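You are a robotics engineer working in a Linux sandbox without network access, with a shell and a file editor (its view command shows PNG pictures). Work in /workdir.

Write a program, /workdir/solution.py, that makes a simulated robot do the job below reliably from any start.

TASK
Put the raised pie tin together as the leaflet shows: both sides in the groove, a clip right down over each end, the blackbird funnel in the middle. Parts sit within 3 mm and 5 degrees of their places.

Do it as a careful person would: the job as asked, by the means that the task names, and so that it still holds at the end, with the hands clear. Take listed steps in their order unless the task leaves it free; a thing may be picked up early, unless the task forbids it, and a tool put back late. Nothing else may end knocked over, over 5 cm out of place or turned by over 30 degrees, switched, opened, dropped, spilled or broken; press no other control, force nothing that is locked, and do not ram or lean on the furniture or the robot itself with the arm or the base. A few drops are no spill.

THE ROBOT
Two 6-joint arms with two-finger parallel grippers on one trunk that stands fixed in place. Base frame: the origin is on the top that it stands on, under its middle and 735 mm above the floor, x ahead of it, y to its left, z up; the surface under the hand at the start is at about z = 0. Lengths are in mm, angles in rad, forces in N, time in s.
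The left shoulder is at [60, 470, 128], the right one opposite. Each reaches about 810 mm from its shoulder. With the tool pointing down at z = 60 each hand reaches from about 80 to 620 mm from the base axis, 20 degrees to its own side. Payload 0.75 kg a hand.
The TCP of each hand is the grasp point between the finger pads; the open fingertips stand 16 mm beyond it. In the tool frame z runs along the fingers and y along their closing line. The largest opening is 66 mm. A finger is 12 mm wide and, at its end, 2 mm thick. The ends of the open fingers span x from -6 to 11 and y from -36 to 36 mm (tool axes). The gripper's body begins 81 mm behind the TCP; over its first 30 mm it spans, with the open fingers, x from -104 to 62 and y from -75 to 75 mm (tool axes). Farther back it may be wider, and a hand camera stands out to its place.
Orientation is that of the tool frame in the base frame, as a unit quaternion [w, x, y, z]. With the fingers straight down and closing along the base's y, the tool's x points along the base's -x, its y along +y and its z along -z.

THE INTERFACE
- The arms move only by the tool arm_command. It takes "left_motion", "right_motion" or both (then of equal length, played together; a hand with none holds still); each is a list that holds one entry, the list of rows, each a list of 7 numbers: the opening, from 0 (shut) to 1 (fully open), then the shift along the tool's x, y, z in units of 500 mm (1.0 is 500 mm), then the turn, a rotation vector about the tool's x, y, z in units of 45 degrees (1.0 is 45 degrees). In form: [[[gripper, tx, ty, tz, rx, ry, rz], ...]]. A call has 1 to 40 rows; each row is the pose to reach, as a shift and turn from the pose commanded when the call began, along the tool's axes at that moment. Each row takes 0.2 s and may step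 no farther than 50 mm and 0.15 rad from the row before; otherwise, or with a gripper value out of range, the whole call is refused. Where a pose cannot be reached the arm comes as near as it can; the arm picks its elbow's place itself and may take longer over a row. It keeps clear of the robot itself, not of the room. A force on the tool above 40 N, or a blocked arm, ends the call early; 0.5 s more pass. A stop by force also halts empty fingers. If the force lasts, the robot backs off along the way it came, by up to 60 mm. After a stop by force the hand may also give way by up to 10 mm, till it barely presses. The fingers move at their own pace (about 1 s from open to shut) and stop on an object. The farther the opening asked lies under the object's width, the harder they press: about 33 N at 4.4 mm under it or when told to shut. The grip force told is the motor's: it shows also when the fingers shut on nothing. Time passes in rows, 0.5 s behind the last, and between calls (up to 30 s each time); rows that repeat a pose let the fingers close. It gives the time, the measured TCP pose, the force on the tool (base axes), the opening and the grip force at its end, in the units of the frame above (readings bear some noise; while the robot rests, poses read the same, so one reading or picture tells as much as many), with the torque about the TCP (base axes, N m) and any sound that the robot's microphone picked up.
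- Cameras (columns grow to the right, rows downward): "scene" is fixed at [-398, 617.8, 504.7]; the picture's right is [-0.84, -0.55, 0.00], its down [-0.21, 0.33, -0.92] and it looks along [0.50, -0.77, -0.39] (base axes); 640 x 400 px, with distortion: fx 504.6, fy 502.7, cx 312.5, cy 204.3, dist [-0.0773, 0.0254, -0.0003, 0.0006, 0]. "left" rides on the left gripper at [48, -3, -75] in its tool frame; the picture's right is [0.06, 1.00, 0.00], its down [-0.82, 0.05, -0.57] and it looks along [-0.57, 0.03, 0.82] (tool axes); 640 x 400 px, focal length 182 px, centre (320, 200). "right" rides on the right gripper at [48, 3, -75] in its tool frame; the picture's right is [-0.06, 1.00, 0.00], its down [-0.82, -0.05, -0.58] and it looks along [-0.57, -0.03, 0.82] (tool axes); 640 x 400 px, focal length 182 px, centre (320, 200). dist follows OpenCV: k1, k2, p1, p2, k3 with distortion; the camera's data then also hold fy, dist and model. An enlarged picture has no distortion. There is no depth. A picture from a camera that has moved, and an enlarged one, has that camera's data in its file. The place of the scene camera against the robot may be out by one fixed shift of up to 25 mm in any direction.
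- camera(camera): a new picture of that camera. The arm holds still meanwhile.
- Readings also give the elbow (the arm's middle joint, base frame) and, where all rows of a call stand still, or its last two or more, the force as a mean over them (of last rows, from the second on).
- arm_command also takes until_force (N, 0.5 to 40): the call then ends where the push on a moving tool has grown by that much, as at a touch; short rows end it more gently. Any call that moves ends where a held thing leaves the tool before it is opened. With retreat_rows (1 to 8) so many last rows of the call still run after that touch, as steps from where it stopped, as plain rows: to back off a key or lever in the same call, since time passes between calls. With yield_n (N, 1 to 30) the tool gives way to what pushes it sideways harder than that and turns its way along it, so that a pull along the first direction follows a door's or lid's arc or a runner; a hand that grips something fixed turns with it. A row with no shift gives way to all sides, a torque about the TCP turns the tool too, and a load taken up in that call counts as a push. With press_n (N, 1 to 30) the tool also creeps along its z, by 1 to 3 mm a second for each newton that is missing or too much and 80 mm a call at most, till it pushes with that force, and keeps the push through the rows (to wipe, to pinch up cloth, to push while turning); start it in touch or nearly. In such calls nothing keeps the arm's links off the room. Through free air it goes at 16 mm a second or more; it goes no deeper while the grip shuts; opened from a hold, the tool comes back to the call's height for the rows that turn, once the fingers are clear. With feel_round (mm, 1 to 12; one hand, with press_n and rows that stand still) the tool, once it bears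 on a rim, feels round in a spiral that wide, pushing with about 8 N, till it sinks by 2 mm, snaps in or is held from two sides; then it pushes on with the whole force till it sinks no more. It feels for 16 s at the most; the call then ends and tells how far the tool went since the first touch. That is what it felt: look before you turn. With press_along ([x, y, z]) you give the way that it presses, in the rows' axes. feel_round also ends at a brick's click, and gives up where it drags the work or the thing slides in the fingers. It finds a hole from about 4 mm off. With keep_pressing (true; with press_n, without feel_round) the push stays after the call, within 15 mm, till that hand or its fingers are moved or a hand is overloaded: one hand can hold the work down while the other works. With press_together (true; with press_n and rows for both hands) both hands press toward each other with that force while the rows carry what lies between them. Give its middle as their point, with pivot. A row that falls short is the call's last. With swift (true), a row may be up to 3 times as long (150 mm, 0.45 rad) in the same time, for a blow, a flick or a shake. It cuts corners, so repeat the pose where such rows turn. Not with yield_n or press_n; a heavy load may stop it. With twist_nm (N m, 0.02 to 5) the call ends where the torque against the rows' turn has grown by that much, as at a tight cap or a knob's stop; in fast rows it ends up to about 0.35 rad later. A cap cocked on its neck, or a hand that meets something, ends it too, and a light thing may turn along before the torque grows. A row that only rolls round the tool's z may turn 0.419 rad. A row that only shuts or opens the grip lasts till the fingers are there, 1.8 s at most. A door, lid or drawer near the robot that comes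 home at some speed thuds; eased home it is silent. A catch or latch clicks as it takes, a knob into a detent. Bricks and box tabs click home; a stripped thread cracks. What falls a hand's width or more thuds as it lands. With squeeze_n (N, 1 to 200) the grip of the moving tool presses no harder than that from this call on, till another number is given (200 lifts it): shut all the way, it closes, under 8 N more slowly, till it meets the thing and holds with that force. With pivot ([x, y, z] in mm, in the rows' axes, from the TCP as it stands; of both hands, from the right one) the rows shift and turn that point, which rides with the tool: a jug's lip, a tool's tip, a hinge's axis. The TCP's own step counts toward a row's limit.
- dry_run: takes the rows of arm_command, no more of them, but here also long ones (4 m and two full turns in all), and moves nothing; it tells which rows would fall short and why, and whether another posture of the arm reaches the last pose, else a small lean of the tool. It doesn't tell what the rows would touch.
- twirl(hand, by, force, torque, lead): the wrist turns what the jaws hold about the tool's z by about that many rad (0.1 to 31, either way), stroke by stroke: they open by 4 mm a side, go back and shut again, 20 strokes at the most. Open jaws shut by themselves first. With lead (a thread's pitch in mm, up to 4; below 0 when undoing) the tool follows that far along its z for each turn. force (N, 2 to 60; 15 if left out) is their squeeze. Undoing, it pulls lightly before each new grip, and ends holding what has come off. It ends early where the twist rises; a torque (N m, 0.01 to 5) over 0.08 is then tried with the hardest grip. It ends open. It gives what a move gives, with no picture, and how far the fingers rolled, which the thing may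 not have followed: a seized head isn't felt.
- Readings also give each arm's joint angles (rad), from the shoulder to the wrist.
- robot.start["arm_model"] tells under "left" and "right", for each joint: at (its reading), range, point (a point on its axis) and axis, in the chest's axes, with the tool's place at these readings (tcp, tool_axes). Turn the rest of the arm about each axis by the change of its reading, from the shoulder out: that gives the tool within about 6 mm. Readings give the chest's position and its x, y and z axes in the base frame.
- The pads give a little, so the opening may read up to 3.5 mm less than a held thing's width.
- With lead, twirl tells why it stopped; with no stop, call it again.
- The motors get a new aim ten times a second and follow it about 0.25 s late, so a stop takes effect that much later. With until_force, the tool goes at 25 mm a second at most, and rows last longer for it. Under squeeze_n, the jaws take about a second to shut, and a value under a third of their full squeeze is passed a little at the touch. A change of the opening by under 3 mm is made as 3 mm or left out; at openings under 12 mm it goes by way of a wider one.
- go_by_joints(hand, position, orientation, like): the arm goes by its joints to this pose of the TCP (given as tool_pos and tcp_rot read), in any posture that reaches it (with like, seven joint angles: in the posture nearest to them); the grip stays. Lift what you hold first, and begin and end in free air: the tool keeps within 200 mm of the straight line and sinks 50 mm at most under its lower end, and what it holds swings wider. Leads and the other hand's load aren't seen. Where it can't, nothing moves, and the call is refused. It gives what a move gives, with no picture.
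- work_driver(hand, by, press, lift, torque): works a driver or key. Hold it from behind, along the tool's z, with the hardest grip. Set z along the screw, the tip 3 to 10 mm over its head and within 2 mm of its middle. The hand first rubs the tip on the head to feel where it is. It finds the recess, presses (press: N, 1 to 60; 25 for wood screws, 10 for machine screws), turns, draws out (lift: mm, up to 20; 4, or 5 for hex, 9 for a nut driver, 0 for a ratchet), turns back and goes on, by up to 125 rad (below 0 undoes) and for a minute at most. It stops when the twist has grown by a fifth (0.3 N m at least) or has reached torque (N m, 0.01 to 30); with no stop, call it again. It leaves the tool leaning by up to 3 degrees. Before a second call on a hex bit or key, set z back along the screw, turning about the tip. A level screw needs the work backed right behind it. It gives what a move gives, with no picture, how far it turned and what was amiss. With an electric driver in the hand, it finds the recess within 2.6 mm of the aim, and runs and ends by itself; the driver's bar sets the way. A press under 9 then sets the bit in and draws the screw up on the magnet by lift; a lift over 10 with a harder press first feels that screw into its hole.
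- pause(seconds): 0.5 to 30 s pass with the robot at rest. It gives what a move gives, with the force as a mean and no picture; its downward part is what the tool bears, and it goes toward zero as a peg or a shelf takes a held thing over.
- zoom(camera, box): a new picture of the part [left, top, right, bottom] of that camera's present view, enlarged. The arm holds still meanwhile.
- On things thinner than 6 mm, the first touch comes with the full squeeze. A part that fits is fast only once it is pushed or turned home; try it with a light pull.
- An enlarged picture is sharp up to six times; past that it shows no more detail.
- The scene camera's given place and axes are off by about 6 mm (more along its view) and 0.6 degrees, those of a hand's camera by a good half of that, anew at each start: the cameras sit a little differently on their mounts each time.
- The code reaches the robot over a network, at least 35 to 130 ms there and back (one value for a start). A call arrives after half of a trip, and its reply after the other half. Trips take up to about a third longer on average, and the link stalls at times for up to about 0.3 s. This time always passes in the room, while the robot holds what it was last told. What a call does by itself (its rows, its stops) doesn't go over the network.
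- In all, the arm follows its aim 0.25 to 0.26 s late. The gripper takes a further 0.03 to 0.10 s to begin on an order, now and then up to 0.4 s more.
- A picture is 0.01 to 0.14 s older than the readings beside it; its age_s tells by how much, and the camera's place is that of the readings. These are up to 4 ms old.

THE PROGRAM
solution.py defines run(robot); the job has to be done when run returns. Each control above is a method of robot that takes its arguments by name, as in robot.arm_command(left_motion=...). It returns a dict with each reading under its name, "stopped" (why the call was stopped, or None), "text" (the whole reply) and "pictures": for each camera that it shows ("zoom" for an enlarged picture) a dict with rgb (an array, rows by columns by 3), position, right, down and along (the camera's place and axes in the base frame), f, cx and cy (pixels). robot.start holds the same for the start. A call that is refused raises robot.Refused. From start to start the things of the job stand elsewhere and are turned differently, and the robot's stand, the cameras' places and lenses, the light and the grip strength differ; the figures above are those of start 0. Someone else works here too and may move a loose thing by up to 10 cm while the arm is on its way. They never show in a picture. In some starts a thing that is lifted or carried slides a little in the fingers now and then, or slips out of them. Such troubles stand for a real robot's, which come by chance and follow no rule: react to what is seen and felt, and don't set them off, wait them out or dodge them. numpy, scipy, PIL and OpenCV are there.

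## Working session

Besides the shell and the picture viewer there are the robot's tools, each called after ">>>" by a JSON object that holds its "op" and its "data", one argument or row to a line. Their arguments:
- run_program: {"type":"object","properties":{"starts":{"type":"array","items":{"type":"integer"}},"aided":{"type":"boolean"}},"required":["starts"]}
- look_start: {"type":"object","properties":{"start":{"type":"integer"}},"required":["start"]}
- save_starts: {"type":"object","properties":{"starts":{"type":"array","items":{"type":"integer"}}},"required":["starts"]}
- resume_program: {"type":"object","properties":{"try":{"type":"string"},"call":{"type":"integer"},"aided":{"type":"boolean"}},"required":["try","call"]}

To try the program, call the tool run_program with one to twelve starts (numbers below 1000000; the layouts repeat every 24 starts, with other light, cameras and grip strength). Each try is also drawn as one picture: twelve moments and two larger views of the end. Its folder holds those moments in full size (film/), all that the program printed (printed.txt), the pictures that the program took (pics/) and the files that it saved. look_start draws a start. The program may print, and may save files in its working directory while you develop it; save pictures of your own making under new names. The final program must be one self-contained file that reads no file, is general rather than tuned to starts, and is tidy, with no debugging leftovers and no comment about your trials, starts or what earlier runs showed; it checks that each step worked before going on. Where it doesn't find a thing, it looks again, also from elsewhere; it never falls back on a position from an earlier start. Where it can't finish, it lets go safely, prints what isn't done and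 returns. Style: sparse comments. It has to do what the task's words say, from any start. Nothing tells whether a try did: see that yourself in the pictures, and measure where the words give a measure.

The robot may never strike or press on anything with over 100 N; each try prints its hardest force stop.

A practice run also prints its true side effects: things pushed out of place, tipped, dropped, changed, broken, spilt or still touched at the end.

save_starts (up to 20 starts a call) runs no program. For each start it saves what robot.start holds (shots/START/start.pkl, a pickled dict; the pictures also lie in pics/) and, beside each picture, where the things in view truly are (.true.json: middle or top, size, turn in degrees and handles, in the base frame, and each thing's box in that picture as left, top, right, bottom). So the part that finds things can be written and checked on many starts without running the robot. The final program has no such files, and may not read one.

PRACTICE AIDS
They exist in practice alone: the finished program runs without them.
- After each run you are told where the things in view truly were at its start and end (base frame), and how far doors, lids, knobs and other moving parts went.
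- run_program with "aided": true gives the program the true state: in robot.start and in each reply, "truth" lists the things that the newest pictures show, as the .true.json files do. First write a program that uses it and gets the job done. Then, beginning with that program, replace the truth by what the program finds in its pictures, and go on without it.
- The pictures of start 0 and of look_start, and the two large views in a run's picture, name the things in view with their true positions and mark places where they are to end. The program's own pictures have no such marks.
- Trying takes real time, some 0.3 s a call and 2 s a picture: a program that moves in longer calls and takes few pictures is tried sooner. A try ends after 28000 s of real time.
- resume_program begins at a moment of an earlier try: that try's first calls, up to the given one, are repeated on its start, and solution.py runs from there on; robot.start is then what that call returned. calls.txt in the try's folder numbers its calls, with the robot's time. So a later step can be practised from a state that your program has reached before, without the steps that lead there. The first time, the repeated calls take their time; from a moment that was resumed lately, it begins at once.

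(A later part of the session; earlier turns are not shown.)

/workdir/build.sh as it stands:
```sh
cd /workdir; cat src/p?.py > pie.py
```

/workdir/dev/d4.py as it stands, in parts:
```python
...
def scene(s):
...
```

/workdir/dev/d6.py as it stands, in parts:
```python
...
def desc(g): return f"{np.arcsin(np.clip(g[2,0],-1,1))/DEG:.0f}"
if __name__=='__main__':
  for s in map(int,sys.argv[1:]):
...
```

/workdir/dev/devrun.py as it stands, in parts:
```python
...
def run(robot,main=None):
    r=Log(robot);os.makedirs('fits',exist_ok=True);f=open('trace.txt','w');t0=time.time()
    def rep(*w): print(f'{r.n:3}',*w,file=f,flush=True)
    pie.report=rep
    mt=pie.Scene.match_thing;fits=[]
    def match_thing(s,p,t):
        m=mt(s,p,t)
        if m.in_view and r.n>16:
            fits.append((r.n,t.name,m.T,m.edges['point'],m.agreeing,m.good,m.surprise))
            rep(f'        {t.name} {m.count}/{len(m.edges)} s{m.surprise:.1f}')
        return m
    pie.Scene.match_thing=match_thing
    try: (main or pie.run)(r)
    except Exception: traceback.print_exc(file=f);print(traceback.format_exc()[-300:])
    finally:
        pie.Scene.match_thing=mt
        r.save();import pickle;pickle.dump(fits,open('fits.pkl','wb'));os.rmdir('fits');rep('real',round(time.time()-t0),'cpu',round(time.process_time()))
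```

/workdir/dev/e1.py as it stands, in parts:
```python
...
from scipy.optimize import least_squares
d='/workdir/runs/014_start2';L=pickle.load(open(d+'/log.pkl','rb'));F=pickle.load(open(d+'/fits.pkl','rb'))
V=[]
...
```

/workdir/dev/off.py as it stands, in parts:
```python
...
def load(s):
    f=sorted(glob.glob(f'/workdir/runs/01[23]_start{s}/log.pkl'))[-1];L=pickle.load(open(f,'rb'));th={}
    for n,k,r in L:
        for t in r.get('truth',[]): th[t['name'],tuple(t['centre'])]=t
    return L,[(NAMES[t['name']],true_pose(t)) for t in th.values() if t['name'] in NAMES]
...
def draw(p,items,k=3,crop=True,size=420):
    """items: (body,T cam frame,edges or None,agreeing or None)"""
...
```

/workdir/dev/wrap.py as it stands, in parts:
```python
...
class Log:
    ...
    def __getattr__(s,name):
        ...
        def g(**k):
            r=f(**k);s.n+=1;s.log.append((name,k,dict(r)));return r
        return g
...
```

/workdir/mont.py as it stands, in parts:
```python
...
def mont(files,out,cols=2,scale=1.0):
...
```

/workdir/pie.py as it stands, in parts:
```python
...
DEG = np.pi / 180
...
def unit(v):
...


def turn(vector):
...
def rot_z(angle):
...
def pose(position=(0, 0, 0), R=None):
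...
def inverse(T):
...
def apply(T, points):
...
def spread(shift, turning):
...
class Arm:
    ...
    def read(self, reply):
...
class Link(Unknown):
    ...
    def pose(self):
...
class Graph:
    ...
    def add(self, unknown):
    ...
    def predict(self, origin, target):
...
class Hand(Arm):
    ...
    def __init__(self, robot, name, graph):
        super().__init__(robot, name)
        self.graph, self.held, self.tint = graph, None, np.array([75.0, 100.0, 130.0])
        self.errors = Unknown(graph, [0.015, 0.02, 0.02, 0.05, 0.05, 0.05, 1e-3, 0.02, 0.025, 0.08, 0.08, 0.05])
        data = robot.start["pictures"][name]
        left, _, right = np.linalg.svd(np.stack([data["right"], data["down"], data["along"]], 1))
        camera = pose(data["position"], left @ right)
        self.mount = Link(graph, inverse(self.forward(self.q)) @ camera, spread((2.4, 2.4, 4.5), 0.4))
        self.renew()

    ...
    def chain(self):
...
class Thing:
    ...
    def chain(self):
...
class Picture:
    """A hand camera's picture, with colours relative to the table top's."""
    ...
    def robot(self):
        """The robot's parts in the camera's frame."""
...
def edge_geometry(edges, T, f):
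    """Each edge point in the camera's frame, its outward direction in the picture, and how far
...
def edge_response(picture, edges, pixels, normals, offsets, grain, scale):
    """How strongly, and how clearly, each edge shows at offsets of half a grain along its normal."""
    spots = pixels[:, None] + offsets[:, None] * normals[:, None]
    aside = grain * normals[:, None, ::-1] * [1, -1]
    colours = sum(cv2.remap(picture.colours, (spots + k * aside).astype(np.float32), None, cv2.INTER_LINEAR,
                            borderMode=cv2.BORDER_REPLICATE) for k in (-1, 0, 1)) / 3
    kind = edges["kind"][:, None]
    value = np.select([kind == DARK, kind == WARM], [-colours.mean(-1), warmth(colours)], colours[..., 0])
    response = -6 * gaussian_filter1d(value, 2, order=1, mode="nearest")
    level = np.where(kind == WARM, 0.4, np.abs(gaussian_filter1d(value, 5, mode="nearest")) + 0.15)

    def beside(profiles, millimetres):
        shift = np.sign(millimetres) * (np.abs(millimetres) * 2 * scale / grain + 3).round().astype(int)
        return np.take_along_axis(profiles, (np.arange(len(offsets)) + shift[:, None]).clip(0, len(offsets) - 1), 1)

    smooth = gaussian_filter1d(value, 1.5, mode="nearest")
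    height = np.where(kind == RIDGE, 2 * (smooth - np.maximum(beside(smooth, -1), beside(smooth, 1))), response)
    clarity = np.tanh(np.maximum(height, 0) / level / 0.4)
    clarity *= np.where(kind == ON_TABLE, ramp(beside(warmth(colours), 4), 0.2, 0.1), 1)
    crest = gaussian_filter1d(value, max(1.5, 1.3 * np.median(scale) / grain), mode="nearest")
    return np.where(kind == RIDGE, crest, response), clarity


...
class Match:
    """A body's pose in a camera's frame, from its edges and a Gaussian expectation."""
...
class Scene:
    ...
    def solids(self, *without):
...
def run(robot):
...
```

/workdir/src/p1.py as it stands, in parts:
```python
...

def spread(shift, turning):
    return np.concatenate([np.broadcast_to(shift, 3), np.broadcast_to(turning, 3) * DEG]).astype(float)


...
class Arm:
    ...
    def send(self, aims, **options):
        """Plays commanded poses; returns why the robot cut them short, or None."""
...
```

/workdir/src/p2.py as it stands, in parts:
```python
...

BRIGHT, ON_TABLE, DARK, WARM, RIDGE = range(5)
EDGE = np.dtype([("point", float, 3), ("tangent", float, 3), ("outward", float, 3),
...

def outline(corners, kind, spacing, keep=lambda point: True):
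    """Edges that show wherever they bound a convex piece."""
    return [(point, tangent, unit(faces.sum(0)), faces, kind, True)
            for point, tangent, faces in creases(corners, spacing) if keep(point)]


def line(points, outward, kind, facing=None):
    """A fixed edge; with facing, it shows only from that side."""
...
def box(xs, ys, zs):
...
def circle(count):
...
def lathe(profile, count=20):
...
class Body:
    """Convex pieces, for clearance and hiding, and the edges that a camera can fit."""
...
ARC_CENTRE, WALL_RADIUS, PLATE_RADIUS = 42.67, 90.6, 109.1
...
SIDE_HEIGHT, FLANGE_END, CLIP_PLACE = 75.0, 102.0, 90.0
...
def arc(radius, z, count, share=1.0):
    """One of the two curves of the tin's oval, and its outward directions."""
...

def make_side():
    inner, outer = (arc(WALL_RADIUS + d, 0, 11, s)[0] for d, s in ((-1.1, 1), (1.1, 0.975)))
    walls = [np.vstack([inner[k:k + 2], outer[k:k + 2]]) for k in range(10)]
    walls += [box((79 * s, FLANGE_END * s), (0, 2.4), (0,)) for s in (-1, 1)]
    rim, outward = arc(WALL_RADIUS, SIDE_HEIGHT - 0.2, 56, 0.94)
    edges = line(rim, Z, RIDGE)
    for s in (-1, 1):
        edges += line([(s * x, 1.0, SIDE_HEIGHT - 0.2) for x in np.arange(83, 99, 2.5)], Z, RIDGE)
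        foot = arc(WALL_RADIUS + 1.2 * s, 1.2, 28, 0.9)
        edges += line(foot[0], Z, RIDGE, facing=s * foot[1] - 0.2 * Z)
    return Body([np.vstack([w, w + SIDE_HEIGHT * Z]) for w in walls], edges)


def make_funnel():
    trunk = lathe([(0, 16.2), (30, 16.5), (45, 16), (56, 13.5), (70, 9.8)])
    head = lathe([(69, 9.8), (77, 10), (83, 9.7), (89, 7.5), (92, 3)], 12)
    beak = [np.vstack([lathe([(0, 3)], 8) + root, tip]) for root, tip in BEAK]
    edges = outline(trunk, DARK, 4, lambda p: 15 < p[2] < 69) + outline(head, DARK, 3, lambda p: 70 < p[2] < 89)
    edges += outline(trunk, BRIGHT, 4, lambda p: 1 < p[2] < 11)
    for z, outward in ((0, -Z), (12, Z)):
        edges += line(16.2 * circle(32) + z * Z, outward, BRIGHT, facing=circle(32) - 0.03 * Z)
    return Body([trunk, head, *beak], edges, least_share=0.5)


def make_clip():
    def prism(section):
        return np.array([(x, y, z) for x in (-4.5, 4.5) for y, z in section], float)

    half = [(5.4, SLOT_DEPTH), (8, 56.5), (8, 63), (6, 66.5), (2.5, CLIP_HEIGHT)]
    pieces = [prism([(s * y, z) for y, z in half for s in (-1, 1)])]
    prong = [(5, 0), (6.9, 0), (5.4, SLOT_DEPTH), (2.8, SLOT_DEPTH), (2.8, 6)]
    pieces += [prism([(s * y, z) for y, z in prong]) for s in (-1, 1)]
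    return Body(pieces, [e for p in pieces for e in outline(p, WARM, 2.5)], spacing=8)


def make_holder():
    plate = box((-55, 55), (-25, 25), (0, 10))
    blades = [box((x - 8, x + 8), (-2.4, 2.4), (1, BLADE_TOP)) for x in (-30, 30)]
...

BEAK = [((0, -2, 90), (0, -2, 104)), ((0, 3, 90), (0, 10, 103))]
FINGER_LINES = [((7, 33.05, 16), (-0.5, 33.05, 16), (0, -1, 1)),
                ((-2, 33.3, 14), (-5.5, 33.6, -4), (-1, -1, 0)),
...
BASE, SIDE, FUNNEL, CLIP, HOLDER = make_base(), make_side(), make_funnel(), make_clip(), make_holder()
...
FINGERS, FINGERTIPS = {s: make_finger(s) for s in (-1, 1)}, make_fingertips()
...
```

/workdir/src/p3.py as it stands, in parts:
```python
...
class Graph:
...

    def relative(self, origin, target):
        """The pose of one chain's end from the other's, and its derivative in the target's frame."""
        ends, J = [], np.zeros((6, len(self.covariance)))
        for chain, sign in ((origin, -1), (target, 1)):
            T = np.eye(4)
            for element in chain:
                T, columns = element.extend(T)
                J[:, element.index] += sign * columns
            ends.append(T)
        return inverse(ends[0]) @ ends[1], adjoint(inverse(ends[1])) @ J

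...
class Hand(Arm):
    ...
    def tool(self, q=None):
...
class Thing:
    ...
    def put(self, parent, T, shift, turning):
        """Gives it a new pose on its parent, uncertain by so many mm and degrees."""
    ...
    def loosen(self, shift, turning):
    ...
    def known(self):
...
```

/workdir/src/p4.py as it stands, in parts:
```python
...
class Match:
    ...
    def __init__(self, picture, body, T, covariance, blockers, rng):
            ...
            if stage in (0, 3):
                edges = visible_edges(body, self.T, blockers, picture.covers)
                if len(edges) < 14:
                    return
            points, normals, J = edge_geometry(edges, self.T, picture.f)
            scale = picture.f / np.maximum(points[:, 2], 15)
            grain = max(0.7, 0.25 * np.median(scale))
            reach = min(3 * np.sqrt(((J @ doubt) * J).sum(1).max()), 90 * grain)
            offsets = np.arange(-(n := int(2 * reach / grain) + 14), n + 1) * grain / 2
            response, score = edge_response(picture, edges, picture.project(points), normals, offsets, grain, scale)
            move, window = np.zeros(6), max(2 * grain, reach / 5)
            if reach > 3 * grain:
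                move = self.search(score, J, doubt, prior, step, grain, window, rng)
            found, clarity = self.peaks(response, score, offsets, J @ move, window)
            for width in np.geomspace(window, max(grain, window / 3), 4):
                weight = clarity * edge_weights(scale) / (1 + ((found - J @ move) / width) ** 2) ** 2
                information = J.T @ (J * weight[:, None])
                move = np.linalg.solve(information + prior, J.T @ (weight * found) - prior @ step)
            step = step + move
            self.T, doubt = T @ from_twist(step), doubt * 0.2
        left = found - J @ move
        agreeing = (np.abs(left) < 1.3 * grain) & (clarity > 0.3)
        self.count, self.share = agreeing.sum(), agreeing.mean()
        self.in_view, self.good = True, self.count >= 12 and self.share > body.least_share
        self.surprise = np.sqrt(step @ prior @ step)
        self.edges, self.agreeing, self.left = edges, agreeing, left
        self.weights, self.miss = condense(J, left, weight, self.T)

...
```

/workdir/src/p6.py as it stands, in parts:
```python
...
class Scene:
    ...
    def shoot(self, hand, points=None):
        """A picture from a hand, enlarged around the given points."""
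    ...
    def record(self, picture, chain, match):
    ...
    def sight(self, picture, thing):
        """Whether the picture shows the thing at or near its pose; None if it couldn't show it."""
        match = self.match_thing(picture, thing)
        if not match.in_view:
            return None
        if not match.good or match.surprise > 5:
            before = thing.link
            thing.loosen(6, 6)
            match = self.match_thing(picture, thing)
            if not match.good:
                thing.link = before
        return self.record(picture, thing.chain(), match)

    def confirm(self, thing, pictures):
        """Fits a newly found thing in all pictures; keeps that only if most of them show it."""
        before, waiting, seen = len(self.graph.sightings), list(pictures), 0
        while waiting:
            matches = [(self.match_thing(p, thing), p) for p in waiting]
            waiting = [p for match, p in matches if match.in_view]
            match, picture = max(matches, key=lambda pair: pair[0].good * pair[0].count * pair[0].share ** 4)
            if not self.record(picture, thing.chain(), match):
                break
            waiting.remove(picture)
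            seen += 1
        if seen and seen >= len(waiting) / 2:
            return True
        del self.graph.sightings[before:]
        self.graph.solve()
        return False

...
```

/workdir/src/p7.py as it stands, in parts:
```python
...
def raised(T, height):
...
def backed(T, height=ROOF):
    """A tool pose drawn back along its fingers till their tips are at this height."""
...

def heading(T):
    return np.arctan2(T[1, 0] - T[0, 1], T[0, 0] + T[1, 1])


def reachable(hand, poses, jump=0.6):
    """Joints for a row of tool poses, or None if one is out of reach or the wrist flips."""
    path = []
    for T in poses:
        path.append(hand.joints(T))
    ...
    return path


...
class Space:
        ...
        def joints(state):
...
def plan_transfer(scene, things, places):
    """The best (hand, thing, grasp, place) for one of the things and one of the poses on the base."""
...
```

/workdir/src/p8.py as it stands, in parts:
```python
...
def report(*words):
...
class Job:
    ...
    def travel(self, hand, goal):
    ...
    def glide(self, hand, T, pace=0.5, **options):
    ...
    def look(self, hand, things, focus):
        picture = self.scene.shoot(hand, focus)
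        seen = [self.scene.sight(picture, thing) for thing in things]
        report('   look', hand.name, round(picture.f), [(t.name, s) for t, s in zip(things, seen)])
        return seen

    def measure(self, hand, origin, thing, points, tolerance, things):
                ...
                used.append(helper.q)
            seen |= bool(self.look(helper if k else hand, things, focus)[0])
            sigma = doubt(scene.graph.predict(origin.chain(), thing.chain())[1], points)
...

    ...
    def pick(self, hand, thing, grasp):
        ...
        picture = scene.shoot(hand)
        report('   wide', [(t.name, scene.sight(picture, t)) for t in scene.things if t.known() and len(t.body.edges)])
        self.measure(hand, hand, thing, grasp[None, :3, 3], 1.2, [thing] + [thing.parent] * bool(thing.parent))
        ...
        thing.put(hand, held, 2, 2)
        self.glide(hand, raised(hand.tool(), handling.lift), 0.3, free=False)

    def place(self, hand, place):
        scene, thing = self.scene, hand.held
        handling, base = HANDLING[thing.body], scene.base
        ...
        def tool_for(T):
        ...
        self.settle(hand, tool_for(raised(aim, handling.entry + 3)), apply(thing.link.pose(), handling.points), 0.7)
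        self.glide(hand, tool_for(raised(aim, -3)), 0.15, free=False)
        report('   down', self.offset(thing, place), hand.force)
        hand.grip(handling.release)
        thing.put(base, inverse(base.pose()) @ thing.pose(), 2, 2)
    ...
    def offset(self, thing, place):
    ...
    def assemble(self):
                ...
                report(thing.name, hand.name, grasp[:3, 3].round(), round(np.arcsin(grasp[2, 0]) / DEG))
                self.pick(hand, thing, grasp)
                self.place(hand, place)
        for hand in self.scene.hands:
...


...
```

View /tmp/m.png

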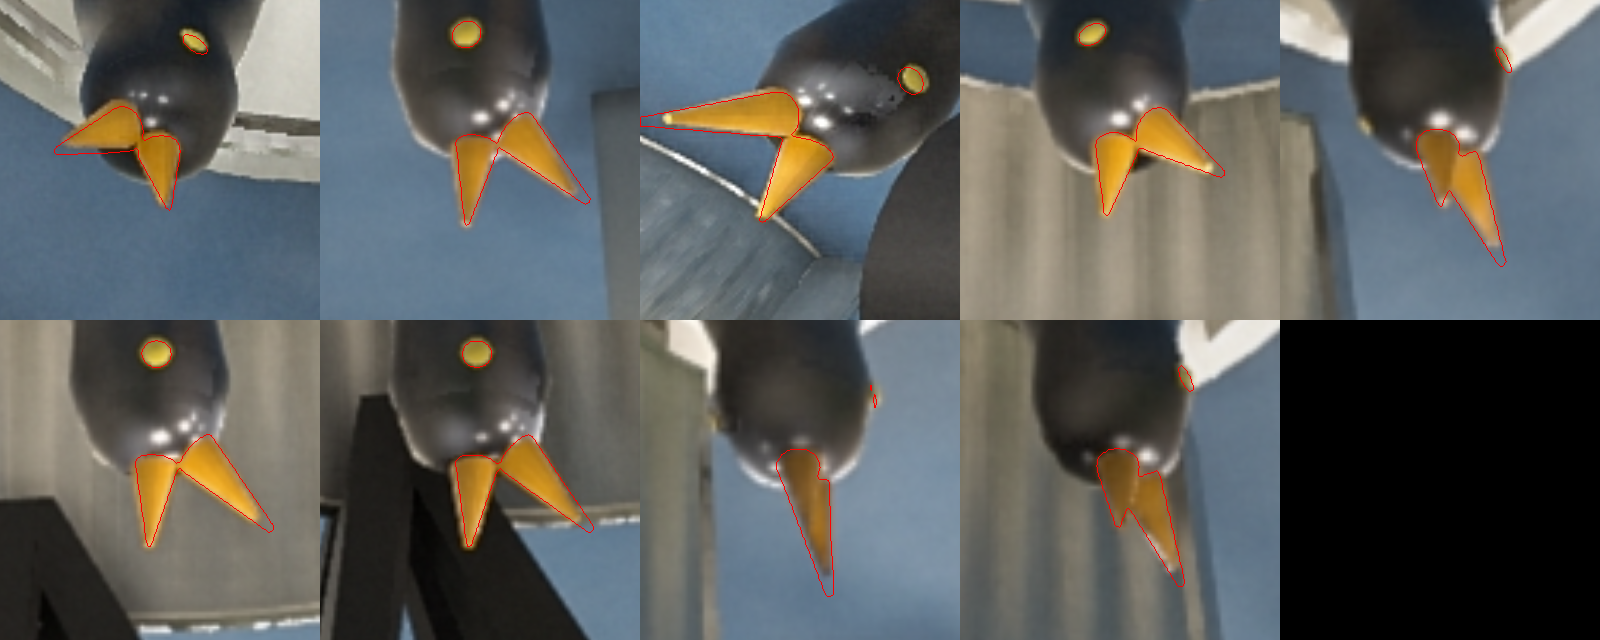

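```bash
cd /workdir; python - <<'E'
def sub(f,a,b):
    s=open(f).read();assert a in s,(f,a);open(f,'w').write(s.replace(a,b))
sub('dev/devrun.py','''    def match_thing(s,p,t):
        m=mt(s,p,t)
        if m.in_view and r.n>16:
            fits.append((r.n,t.name,m.T,m.edges['point'],m.agreeing,m.good,m.surprise))
            rep(f'        {t.name} {m.count}/{len(m.edges)} s{m.surprise:.1f}')
        return m
''','''    names={id(v):k for k,v in vars(pie).items() if isinstance(v,pie.Body)};names.update({id(v):f'FINGERS[{k}]' for k,v in pie.FINGERS.items()})
    def match_thing(s,p,t):
        m=mt(s,p,t)
        if m.in_view and r.n>16:
            T,C=s.graph.predict(p.chain,t.chain());I=pie.inverse(p.pose())
            bl=[(names[id(b)],B) for b,B in p.robot()+[(b,I@B) for b,B in s.solids(t)]]
            fits.append((r.n,t.name,m.T,m.edges['point'],m.agreeing,m.good,m.surprise,(names[id(t.body)],T,C,bl,p.hand.tint)))
            rep(f'        {t.name} {m.count}/{len(m.edges)} s{m.surprise:.1f}')
        return m
''')
E
cat > dev/replay.py <<'E'
"""replay.py RUN: runs the current code on a run's logged replies (until the calls differ in kind)"""
import sys,os,glob,pickle;sys.path[:0]=['/workdir/dev']
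import devrun
d=sorted(glob.glob('/workdir/runs/'+sys.argv[1]+'*'))[-1];L=pickle.load(open(d+'/log.pkl','rb'))
class R:
    Refused=KeyError
    def __init__(s): s.start=L[0][2];s.k=0
    def __getattr__(s,n):
        def f(**k):
            s.k+=1;assert L[s.k][0]==n,(s.k,n);return L[s.k][2]
        return f
o='/workdir/runs/r'+os.path.basename(d);os.makedirs(o,exist_ok=True);os.chdir(o);devrun.run(R())
E
python dev/replay.py 014 | tail -1; tail -3 runs/r014_start2/trace.txt
cat > dev/rm.py <<'E'
"""rm.py RUN names calls [scale]: re-matches logged first expectations with the current models"""
from off import *
import pie
def cases(run,names,calls=None):
    for d in sorted(glob.glob('/workdir/runs/'+run+'*')):
        L=pickle.load(open(d+'/log.pkl','rb'));F=pickle.load(open(d+'/fits.pkl','rb'));done=set()
        for f in F:
            n,(bn,T,C,bl,tint)=f[0],f[7];key=(n,bn,tuple((T[:3,3]/20).round()))
            if bn not in names or key in done or (calls and n not in calls): continue
            done.add(key);data=list(L[n][2]['pictures'].values())[0];p=Picture.__new__(Picture)
            p.f=data['f'];p.rgb=data['rgb'];p.size=np.array([640,400]);p.centre=np.array([data['cx'],data['cy']])-.5;p.colours=(p.rgb/tint).astype(np.float32)
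            yield d,n,p,eval(bn,vars(pie)),T,C+np.diag(spread(.3,.1)**2),[(eval(b,vars(pie)),B) for b,B in bl]
if __name__=='__main__':
    calls=None if sys.argv[3]=='all' else [int(a) for a in sys.argv[3].split(',')];ims=[];rng=np.random.default_rng(0)
    for d,n,p,b,T,C,bl in cases(sys.argv[1],sys.argv[2].split(','),calls):
        m=Match(p,b,T,C,bl,rng)
        if not m.in_view: continue
        size=int(sys.argv[4]) if len(sys.argv)>4 else 380
        im=draw(p,[(b,m.T,m.edges,m.agreeing)],size=size);cv2.putText(im,f'{n} {m.count}/{len(m.edges)} s{m.surprise:.1f}',(4,18),0,.6,(255,0,255),2);ims.append(im)
    mont(ims[:60],'/tmp/m.png',min(len(ims),1920//size))
E
python - <<'E'
def sub(f,a,b):
    s=open(f).read();assert a in s,(f,a);open(f,'w').write(s.replace(a,b))
f='/workdir/src/p2.py'
sub(f,'BRIGHT, ON_TABLE, DARK, WARM, RIDGE = range(5)','BRIGHT, ON_TABLE, DARK, WARM, RIDGE, STEP = range(6)')
sub(f,'''keep=lambda point: True):
    """Edges that show wherever they bound a convex piece."""
    return [(point, tangent, unit(faces.sum(0)), faces, kind, True)''','''keep=lambda point: True, outermost=True):
    """Edges that show where they bound a convex piece; the outermost must bound the whole body too."""
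    return [(point, tangent, unit(faces.sum(0)), faces, kind, outermost)''')
s=open(f).read()
a=s.index('def make_side');b=s.index('def make_clip')
s=s[:a]+'''def make_side():
    inner, outer = (arc(WALL_RADIUS + d, 0, 11, s)[0] for d, s in ((-1.1, 1), (1.1, 0.975)))
    sections = [np.vstack([inner[k:k + 2], outer[k:k + 2]]) for k in range(10)]
    edges = line(arc(WALL_RADIUS, SIDE_HEIGHT - 0.2, 56, 0.94)[0], Z, RIDGE)
    heights = np.arange(5, 72, 6)
    for s in (-1, 1):
        sections += [box((79 * s, FLANGE_END * s), (0, 2.4), (0,)), box((99 * s, FLANGE_END * s), (0, 4.8), (0,))]
        edges += outline(np.vstack([sections[-1], sections[-1] + SIDE_HEIGHT * Z]), STEP, 6, lambda p: 3 < p[2] < 72)
        foot, outward = arc(WALL_RADIUS + 1.1 * s, 0, 28, 0.92)
        edges += line(foot, -Z, STEP, facing=s * outward - 0.2 * Z)
        along = s * np.arange(83, 99, 2.5)
        edges += line([(x, 1.0, SIDE_HEIGHT - 0.2) for x in along], Z, RIDGE)
        for y, normal in ((0, -Y), (2.4, Y)):
            edges += line([(x, y, 0) for x in along[::2]], -Z, STEP, facing=[normal - 0.2 * Z] * 4)
        edges += line([(s * 79, 0, z) for z in heights], X, STEP, facing=[-Y] * len(heights))
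    return Body([np.vstack([p, p + SIDE_HEIGHT * Z]) for p in sections], edges, least_share=0.55)


def make_funnel():
    trunk = lathe([(0, 16.2), (30, 16.5), (45, 16), (56, 13.5), (70, 9.8)])
    head = lathe([(69, 9.8), (77, 10), (83, 9.7), (89, 7.5), (92, 3)], 12)
    edges = outline(trunk, DARK, 4, lambda p: 15 < p[2] < 69) + outline(head, DARK, 3, lambda p: 70 < p[2] < 89)
    edges += outline(trunk, STEP, 4, lambda p: 1 < p[2] < 11)
    for z, outward, kind in ((0, -Z, STEP), (12, Z, BRIGHT)):
        edges += line(16.2 * circle(32) + z * Z, outward, kind, facing=circle(32) - 0.03 * Z)
    beak = []
    for root, lean, length in (((0, -0.1, 92.2), 10, 10.5), ((0, 4.9, 91), -38, 11.6)):
        cone = lathe([(0, 2.8), (length, 0.3)], 10)
        beak.append(apply(pose(root, turn(lean * DEG * X)), cone))
        edges += outline(beak[-1], WARM, 1.5, lambda p: 1 < np.linalg.norm(p - root) - 2.5 < 7, False)
    for s in (-1, 1):
        ring = circle(8)[:, [2, 0, 1]]
        edges += line(1.85 * ring + [s * 10.6, 1, 82.9], ring, WARM, facing=[s * X] * 8)
    return Body([trunk, head, *beak], edges, least_share=0.55)


'''+s[b:]
s=s.replace('''BEAK = [((0, -2, 90), (0, -2, 104)), ((0, 3, 90), (0, 10, 103))]
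''','')
open(f,'w').write(s)
sub('/workdir/src/p4.py','''    level = np.where(kind == WARM''','''    slopes = 6 * gaussian_filter1d(colours, 2, axis=1, order=1, mode="nearest")
    response = np.where(kind == STEP, np.hypot(slopes.mean(-1), 3 * slopes.std(-1)), response)
    level = np.where(kind == WARM''')
E
sh build.sh; cd dev; python rm.py r014 SIDE,FUNNEL all 320
```

```text
    raise Trouble(f"can't make out the {thing.name}")
pie.Trouble: can't make out the side
 84 real 19 cpu 20
```

View /tmp/m.png

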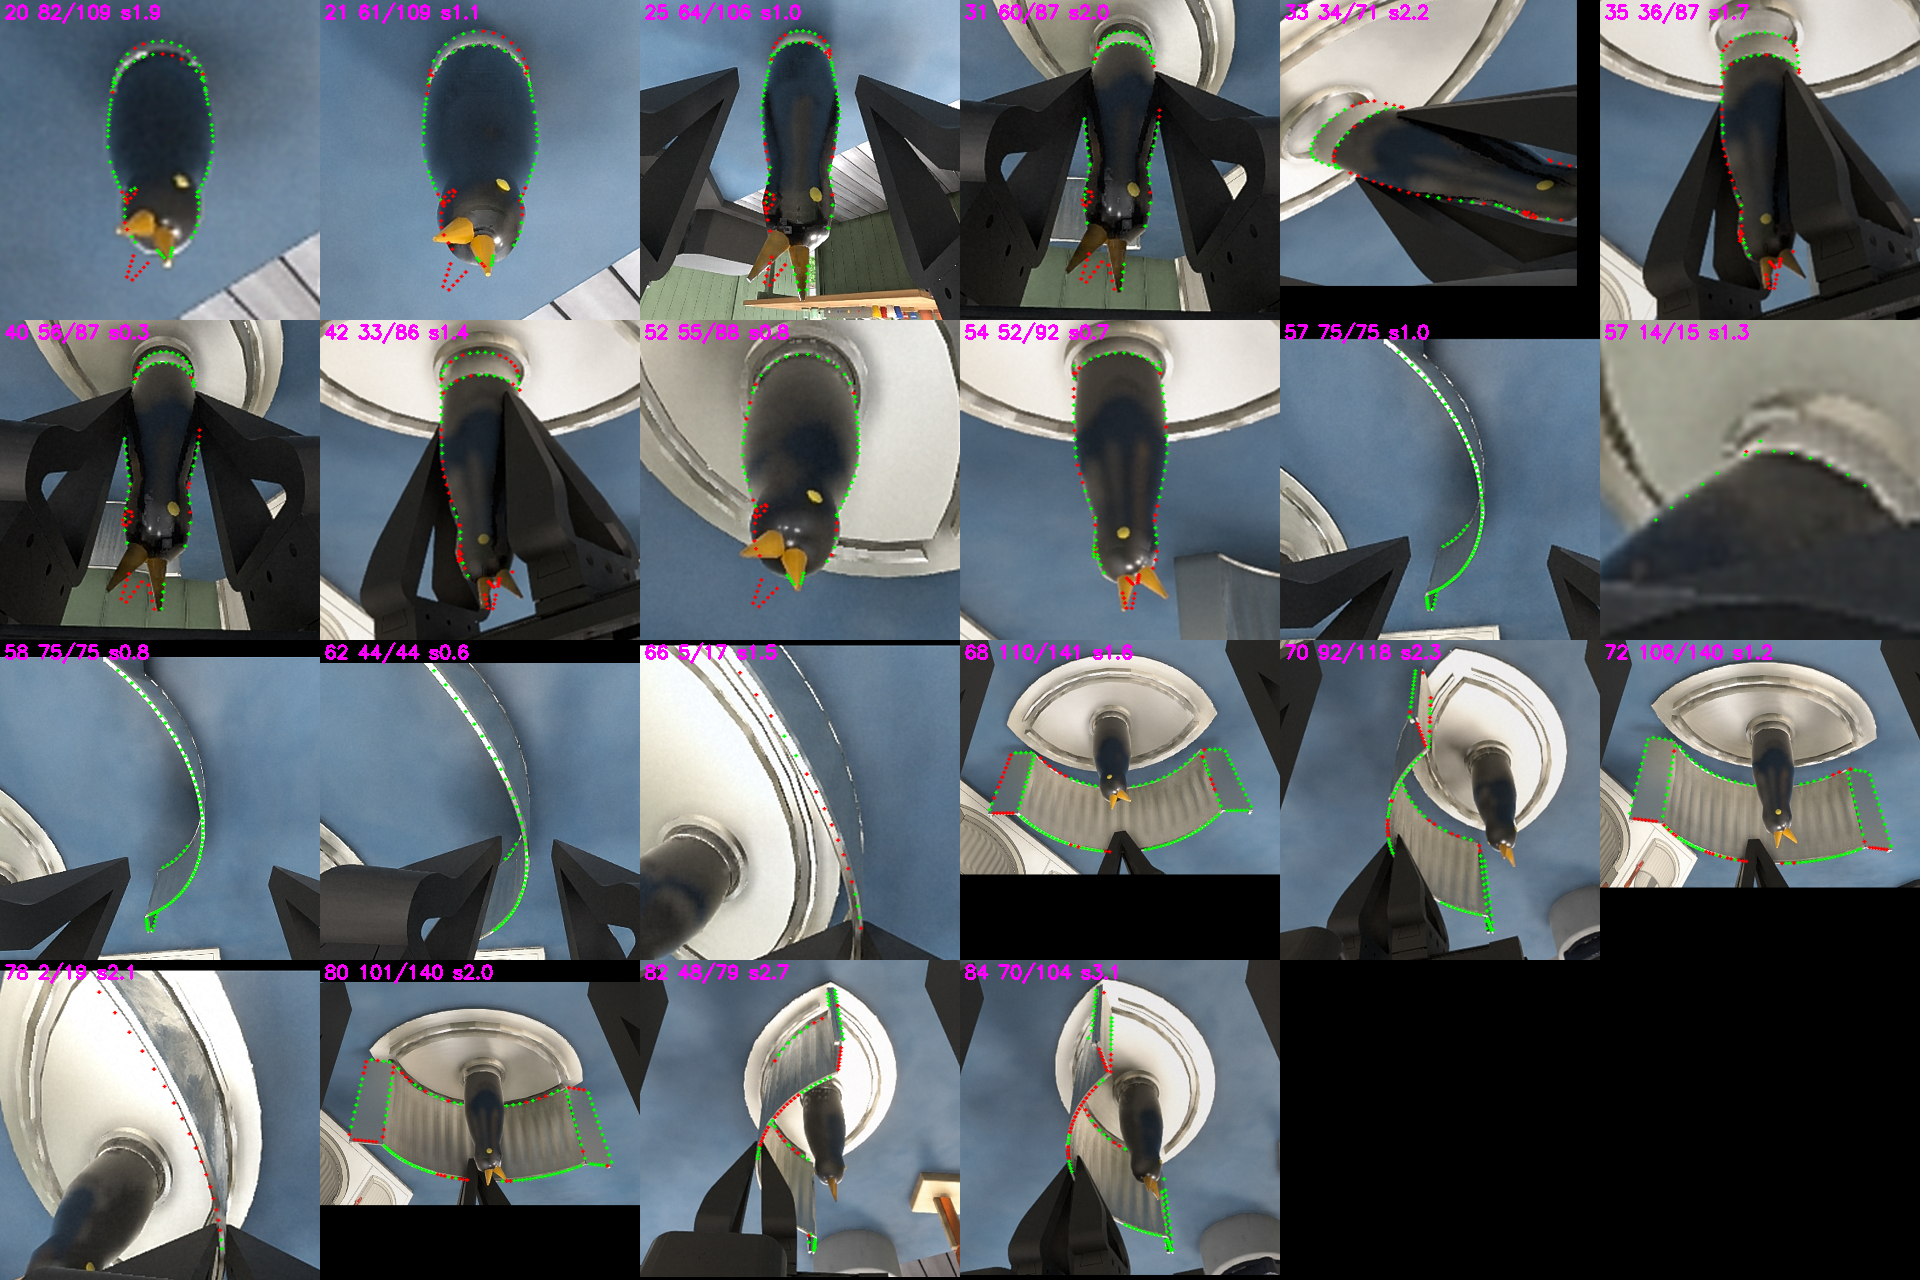

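```bash
cd /workdir/dev; cat > e2.py <<'E'
from rm import *
rng=np.random.default_rng(0);R=[];ims=[]
for d,n,p,b,T,C,bl in cases('r014',['FUNNEL']):
    if n in(20,57): continue
    C=C+np.diag(spread((1,1,1),(.5,.5,15))**2)
    ms=[Match(p,b,T@pose(R=rot_z(a*DEG)),C,bl,rng) for a in range(0,360,30)];m=max(ms,key=lambda m:m.count)
    print(n,[x.count for x in ms],round(np.arctan2(*(inverse(T)@m.T)[1::-1,0])/DEG,1))
    pts,nr,J=edge_geometry(m.edges,m.T,p.f);sc=p.f/pts[:,2]
    for e,l,s in zip(m.edges,m.left,sc):
        if abs(l/s)<1.5: R.append((e['kind'],e['point'][2],abs(e['tangent'][2])>.5,l/s))
    ims.append(draw(p,[(b,m.T,m.edges,m.agreeing)],size=380))
R=np.array(R,float)
for k in (DARK,STEP,BRIGHT,WARM):
  for v in (0,1):
    o=[]
    for z in range(0,105,6):
        r=R[(R[:,0]==k)&(R[:,2]==v)&(R[:,1]>=z-.1)&(R[:,1]<z+5.9)]
        if len(r)>5:o.append(f'{z}:{np.median(r[:,3]):.2f}({len(r)})')
    print(k,v,*o)
mont(ims,'/tmp/m.png',5)
E
python e2.py
```

```text
21 [np.int64(62), np.int64(63), np.int64(57), np.int64(60), np.int64(57), np.int64(58), np.int64(56), np.int64(53), np.int64(57), np.int64(66), np.int64(65), np.int64(63)] -77.8
25 [np.int64(59), np.int64(57), np.int64(56), np.int64(54), np.int64(56), np.int64(54), np.int64(56), np.int64(59), np.int64(57), np.int64(72), np.int64(73), np.int64(66)] -70.6
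31 [np.int64(43), np.int64(59), np.int64(59), np.int64(60), np.int64(50), np.int64(53), np.int64(55), np.int64(58), np.int64(61), np.int64(53), np.int64(68), np.int64(59)] -72.9
33 [np.int64(38), np.int64(36), np.int64(41), np.int64(38), np.int64(41), np.int64(38), np.int64(39), np.int64(38), np.int64(40), np.int64(35), np.int64(43), np.int64(36)] -69.9
35 [np.int64(40), np.int64(40), np.int64(40), np.int64(45), np.int64(36), np.int64(44), np.int64(45), np.int64(41), np.int64(42), np.int64(45), np.int64(51), np.int64(50)] -68.5
40 [np.int64(58), np.int64(59), np.int64(59), np.int64(56), np.int64(54), np.int64(55), np.int64(52), np.int64(57), np.int64(60), np.int64(67), np.int64(64), np.int64(55)] -74.5
42 [np.int64(35), np.int64(39), np.int64(38), np.int64(38), np.int64(39), np.int64(40), np.int64(41), np.int64(35), np.int64(39), np.int64(40), np.int64(48), np.int64(44)] -68.0
52 [np.int64(54), np.int64(50), np.int64(49), np.int64(49), np.int64(47), np.int64(51), np.int64(52), np.int64(47), np.int64(51), np.int64(69), np.int64(74), np.int64(57)] -72.7
54 [np.int64(53), np.int64(57), np.int64(49), np.int64(52), np.int64(47), np.int64(51), np.int64(56), np.int64(56), np.int64(56), np.int64(76), np.int64(74), np.int64(57)] -73.6
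2 0 42:-0.15(7) 54:0.36(6) 78:0.12(9)
2 1 12:-0.26(13) 18:-0.17(12) 24:-0.09(22) 30:-0.03(22) 36:0.05(11) 42:-0.18(24) 48:-0.10(14) 54:0.15(27) 60:0.20(28) 66:0.02(25) 72:-0.11(30) 78:0.29(30) 84:0.07(33)
5 0 0:-0.15(94)
5 1 0:-0.01(34) 6:-0.11(17)
0 0 12:0.06(121)
0 1
3 0 78:0.61(16) 84:-0.17(9)
3 1 78:0.22(27) 84:-0.04(18) 90:0.04(39) 96:-0.05(96)
```

View /tmp/m.png

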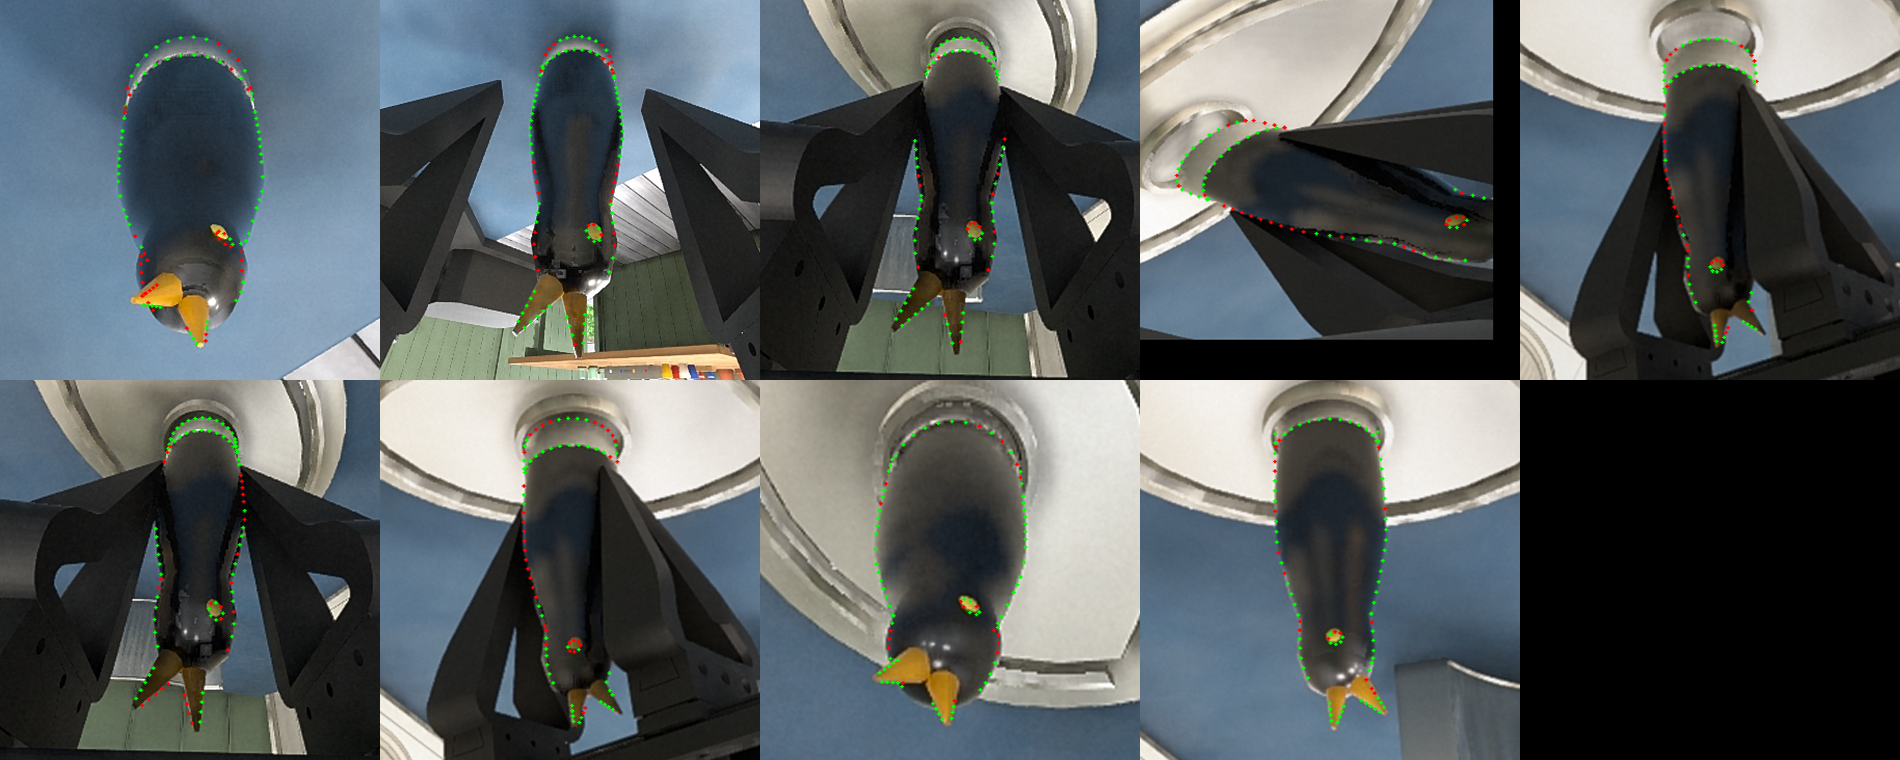

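```bash
cd /workdir; python - <<'E'
def sub(f,a,b):
    s=open(f).read();assert a in s,(f,a);open(f,'w').write(s.replace(a,b))
sub('src/p2.py','[s * 10.6, 1, 82.9]','[s * 10.6, 1, 82.3]')
sub('src/p2.py','(((0, -0.1, 92.2), 10, 10.5), ((0, 4.9, 91), -38, 11.6))','(((0, -0.1, 91.8), 10, 10.5), ((0, 4.9, 90.6), -38, 11.6))')
sub('src/p4.py','''(np.abs(left) < 1.3 * grain) & (clarity > 0.3)''','''(np.abs(left) < np.maximum(0.9, 0.45 * scale)) & (clarity > 0.3)''')
sub('src/p4.py','''            offsets = np.arange(''','''            if stage == 0:
                least_share = body.least_share * (0.75 if reach < 4 * np.median(scale) else 1)
            offsets = np.arange(''')
sub('src/p4.py','self.share > body.least_share','self.share > least_share')
sub('src/p3.py','''    def relative(self''','''    def drop_last(self):
        first = self.unknowns.pop().index.start
        self.covariance = self.covariance[:first, :first]

    def relative(self''')
s=open('src/p6.py').read()
a=s.index("        if not match.good or match.surprise");b=s.index("    def confirm")
s=s[:a]+'''        if match.share < 0.85 or match.surprise > 4.5:
            before = thing.link
            thing.loosen(5, 5)
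            shifted = self.match_thing(picture, thing)
            if shifted.good and (shifted.count > 1.25 * match.count + 4 or match.surprise > 4.5):
                match = shifted
            else:
                thing.link = before
                self.graph.drop_last()
        return self.record(picture, thing.chain(), match)

    def face_beak(self, picture):
        """Turns the funnel's model till its beak lies on the one in the picture."""
        funnel, fits = self.funnel, []
        start = funnel.link.pose()
        for angle in np.arange(0, 360, 20) * DEG:
            funnel.put(funnel.parent, start @ pose(R=rot_z(angle)), 5, 12)
            match = self.match_thing(picture, funnel)
            self.graph.drop_last()
            if match.in_view:
                found = np.sum(match.agreeing * np.where(match.edges["kind"] == WARM, 3, 1))
                fits.append((found, heading(picture.pose() @ match.T)))
        funnel.put(funnel.parent, start @ pose(R=rot_z(max(fits)[1] - heading(start) if fits else 0)), 5, 6)

'''+s[b:]
open('src/p6.py','w').write(s)
s=open('src/p7.py').read()
a=s.index("def heading");b=s.index("def reachable");h=s[a:b];s=s[:a]+s[b:];open('src/p7.py','w').write(s)
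sub('src/p1.py','def spread(',h+'def spread(')
f='src/p8.py'
sub(f,'''        seen = [self.scene.sight(picture, thing) for thing in things]
        report('   look', hand.name, round(picture.f), [(t.name, s) for t, s in zip(things, seen)])
        return seen''','''        seen = {thing: self.scene.sight(picture, thing) for thing in self.scene.things if thing in things}
        report('   look', hand.name, round(picture.f), *(f"{t.name}:{s}" for t, s in seen.items()))
        return seen''')
sub(f,"things, focus)[0])","things, focus)[thing])")
sub(f,'''                self.pick(hand, thing, grasp)
''','''                if body is FUNNEL:
                    self.travel(hand, hand.joints(backed(thing.pose() @ grasp)))
                    picture = self.scene.shoot(hand, apply(thing.pose(), thing.body.corners))
                    self.scene.face_beak(picture)
                    self.scene.sight(picture, thing)
                    hand, thing, grasp, place = plan_transfer(self.scene, things, places)
                self.pick(hand, thing, grasp)
''')
sub(f,'''[(t.name, scene.sight(picture, t)) for t in scene.things if t.known() and len(t.body.edges)])''','''*(f"{t.name}:{scene.sight(picture, t)}" for t in scene.things if t.known() and len(t.body.edges)))''')
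sub(f,'''        self.glide(hand, raised(hand.tool(), handling.lift), 0.3, free=False)
''','''        self.glide(hand, raised(hand.tool(), handling.lift), 0.3, free=False)
        report('   lifted', hand.width, hand.force)
        self.look(hand, [thing, scene.holder], apply(thing.pose(), thing.body.corners))
''')
sub(f,'''        self.glide(hand, tool_for(raised(aim, -3)), 0.15, free=False)
        report('   down', self.offset(thing, place), hand.force)
''','''        self.glide(hand, tool_for(raised(aim, -1)), 0.15, free=False)
        for k in range(10):
            height = self.offset(thing, place)[2]
            report('   down', self.offset(thing, place), hand.force)
            if hand.force[2] > (25 if thing.body is CLIP else 12):
                break
            hand.send([raised(hand.aim, -depth) for depth in (1, 2, 2)])
''')
sub('dev/wrap.py',"r=f(**k);s.n+=1;","t=time.time();r=f(**k);s.n+=1;s.t[name]=s.t.get(name,[])+[time.time()-t];")
sub('dev/wrap.py',"s.n=0","s.n=0;s.t={}")
sub('dev/devrun.py',"round(time.process_time()))","round(time.process_time()),{k:(len(v),round(sum(v))) for k,v in r.t.items()})")
sub('dev/devrun.py',"            rep(f'        {t.name} {m.count}/{len(m.edges)} s{m.surprise:.1f}')","            if t.name!='base' or m.share<.85: notes.append(f'{t.name[:2]}{m.count}/{len(m.edges)}s{m.surprise:.0f}')")
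sub('dev/devrun.py',"    def rep(*w): print(f'{r.n:3}',*w,file=f,flush=True)","    notes=[]\n    def rep(*w): print(f'{r.n:3}',*w,*notes[-6:],file=f,flush=True);notes.clear()")
sub('dev/devrun.py',"print(traceback.format_exc()[-300:])","print(traceback.format_exc().splitlines()[-1])")
E
sh build.sh
```

```text
(no output)
```

>>> {"op": "run_program", "data": {
  "starts": [2,9,16],
  "aided": true
}}

```text
start 2: the program ran to its end; ended at 595 s after 265 calls; force stops 0; side effects: none; picture: runs/015_start2/film.png
truly, at the start (base frame, mm): pie tin base middle [252.0, -57.0, 9.0], turned -27.0 degrees; fluted tin side middle [182.0, 149.0, 38.0], turned -6.0 degrees; fluted tin side middle [255.0, -292.0, 38.0], turned 35.0 degrees; copper clip middle [46.0, -173.0, 50.0], turned -119.0 degrees; blackbird pie funnel middle [47.0, 225.0, 46.0], turned 107.0 degrees; clip holder middle [60.0, -147.0, 33.0], turned -119.0 degrees; leaflet middle [517.0, -13.0, 133.0], turned -84.0 degrees
truly, at the end (base frame, mm): pie tin base middle [252.0, -58.0, 9.0], turned -22.0 degrees; fluted tin side middle [259.0, -34.0, 42.0], turned -20.0 degrees; fluted tin side middle [245.0, -82.0, 42.0], turned 160.0 degrees; copper clip middle [167.0, -27.0, 63.0], turned 160.0 degrees; copper clip middle [373.0, -146.0, 5.0], turned -112.0 degrees; blackbird pie funnel middle [252.0, -59.0, 57.0], turned 158.0 degrees; leaflet middle [517.0, -13.0, 133.0], turned -84.0 degrees; clip holder middle [60.0, -147.0, 33.0], turned -120.0 degrees
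pie.Trouble: can't make out the clip

start 9: the program ran to its end; ended at 282 s after 129 calls; force stops 0; side effects: rp side2 is still touched; picture: runs/015_start9/film.png
truly, at the start (base frame, mm): pie tin base middle [228.0, -79.0, 9.0], turned 162.0 degrees; fluted tin side middle [138.0, 211.0, 38.0], turned -93.0 degrees; fluted tin side middle [316.0, -317.0, 38.0], turned 113.0 degrees; copper clip middle [66.0, -236.0, 50.0], turned -124.0 degrees; copper clip middle [32.0, -286.0, 50.0], turned -124.0 degrees; blackbird pie funnel middle [90.0, 73.0, 46.0], turned 0.0 degrees
truly, at the end (base frame, mm): pie tin base middle [228.0, -79.0, 9.0], turned 162.0 degrees; fluted tin side middle [236.0, -56.0, 42.0], turned -18.0 degrees; fluted tin side middle [219.0, -105.0, 49.0], turned 162.0 degrees; copper clip middle [66.0, -236.0, 50.0], turned -124.0 degrees; copper clip middle [32.0, -286.0, 50.0], turned -124.0 degrees; blackbird pie funnel middle [229.0, -78.0, 57.0], turned -23.0 degrees; clip holder middle [49.0, -261.0, 33.0], turned -124.0 degrees; leaflet middle [484.0, 36.0, 133.0], turned -93.0 degrees
pie.Trouble: can't make out the side

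start 16: the program ran to its end; ended at 569 s after 254 calls; force stops 0; side effects: none; picture: runs/015_start16/film.png
truly, at the start (base frame, mm): pie tin base middle [191.0, -46.0, 9.0], turned 100.0 degrees; fluted tin side middle [234.0, 305.0, 38.0], turned 101.0 degrees; fluted tin side middle [235.0, -363.0, 38.0], turned 163.0 degrees; copper clip middle [30.0, -221.0, 50.0], turned -79.0 degrees; copper clip middle [41.0, -280.0, 50.0], turned -79.0 degrees; blackbird pie funnel middle [-20.0, 177.0, 46.0], turned -146.0 degrees; clip holder middle [36.0, -251.0, 33.0], turned -79.0 degrees
truly, at the end (base frame, mm): pie tin base middle [191.0, -45.0, 9.0], turned 100.0 degrees; fluted tin side middle [166.0, -49.0, 42.0], turned 99.0 degrees; fluted tin side middle [215.0, -41.0, 42.0], turned -81.0 degrees; copper clip middle [205.0, -131.0, 63.0], turned -81.0 degrees; copper clip middle [175.0, 45.0, 63.0], turned -79.0 degrees; blackbird pie funnel middle [190.0, -46.0, 57.0], turned -81.0 degrees; leaflet middle [435.0, 14.0, 133.0], turned -81.0 degrees; clip holder middle [36.0, -251.0, 33.0], turned -79.0 degrees
pie.Trouble: can't make out the clip
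```

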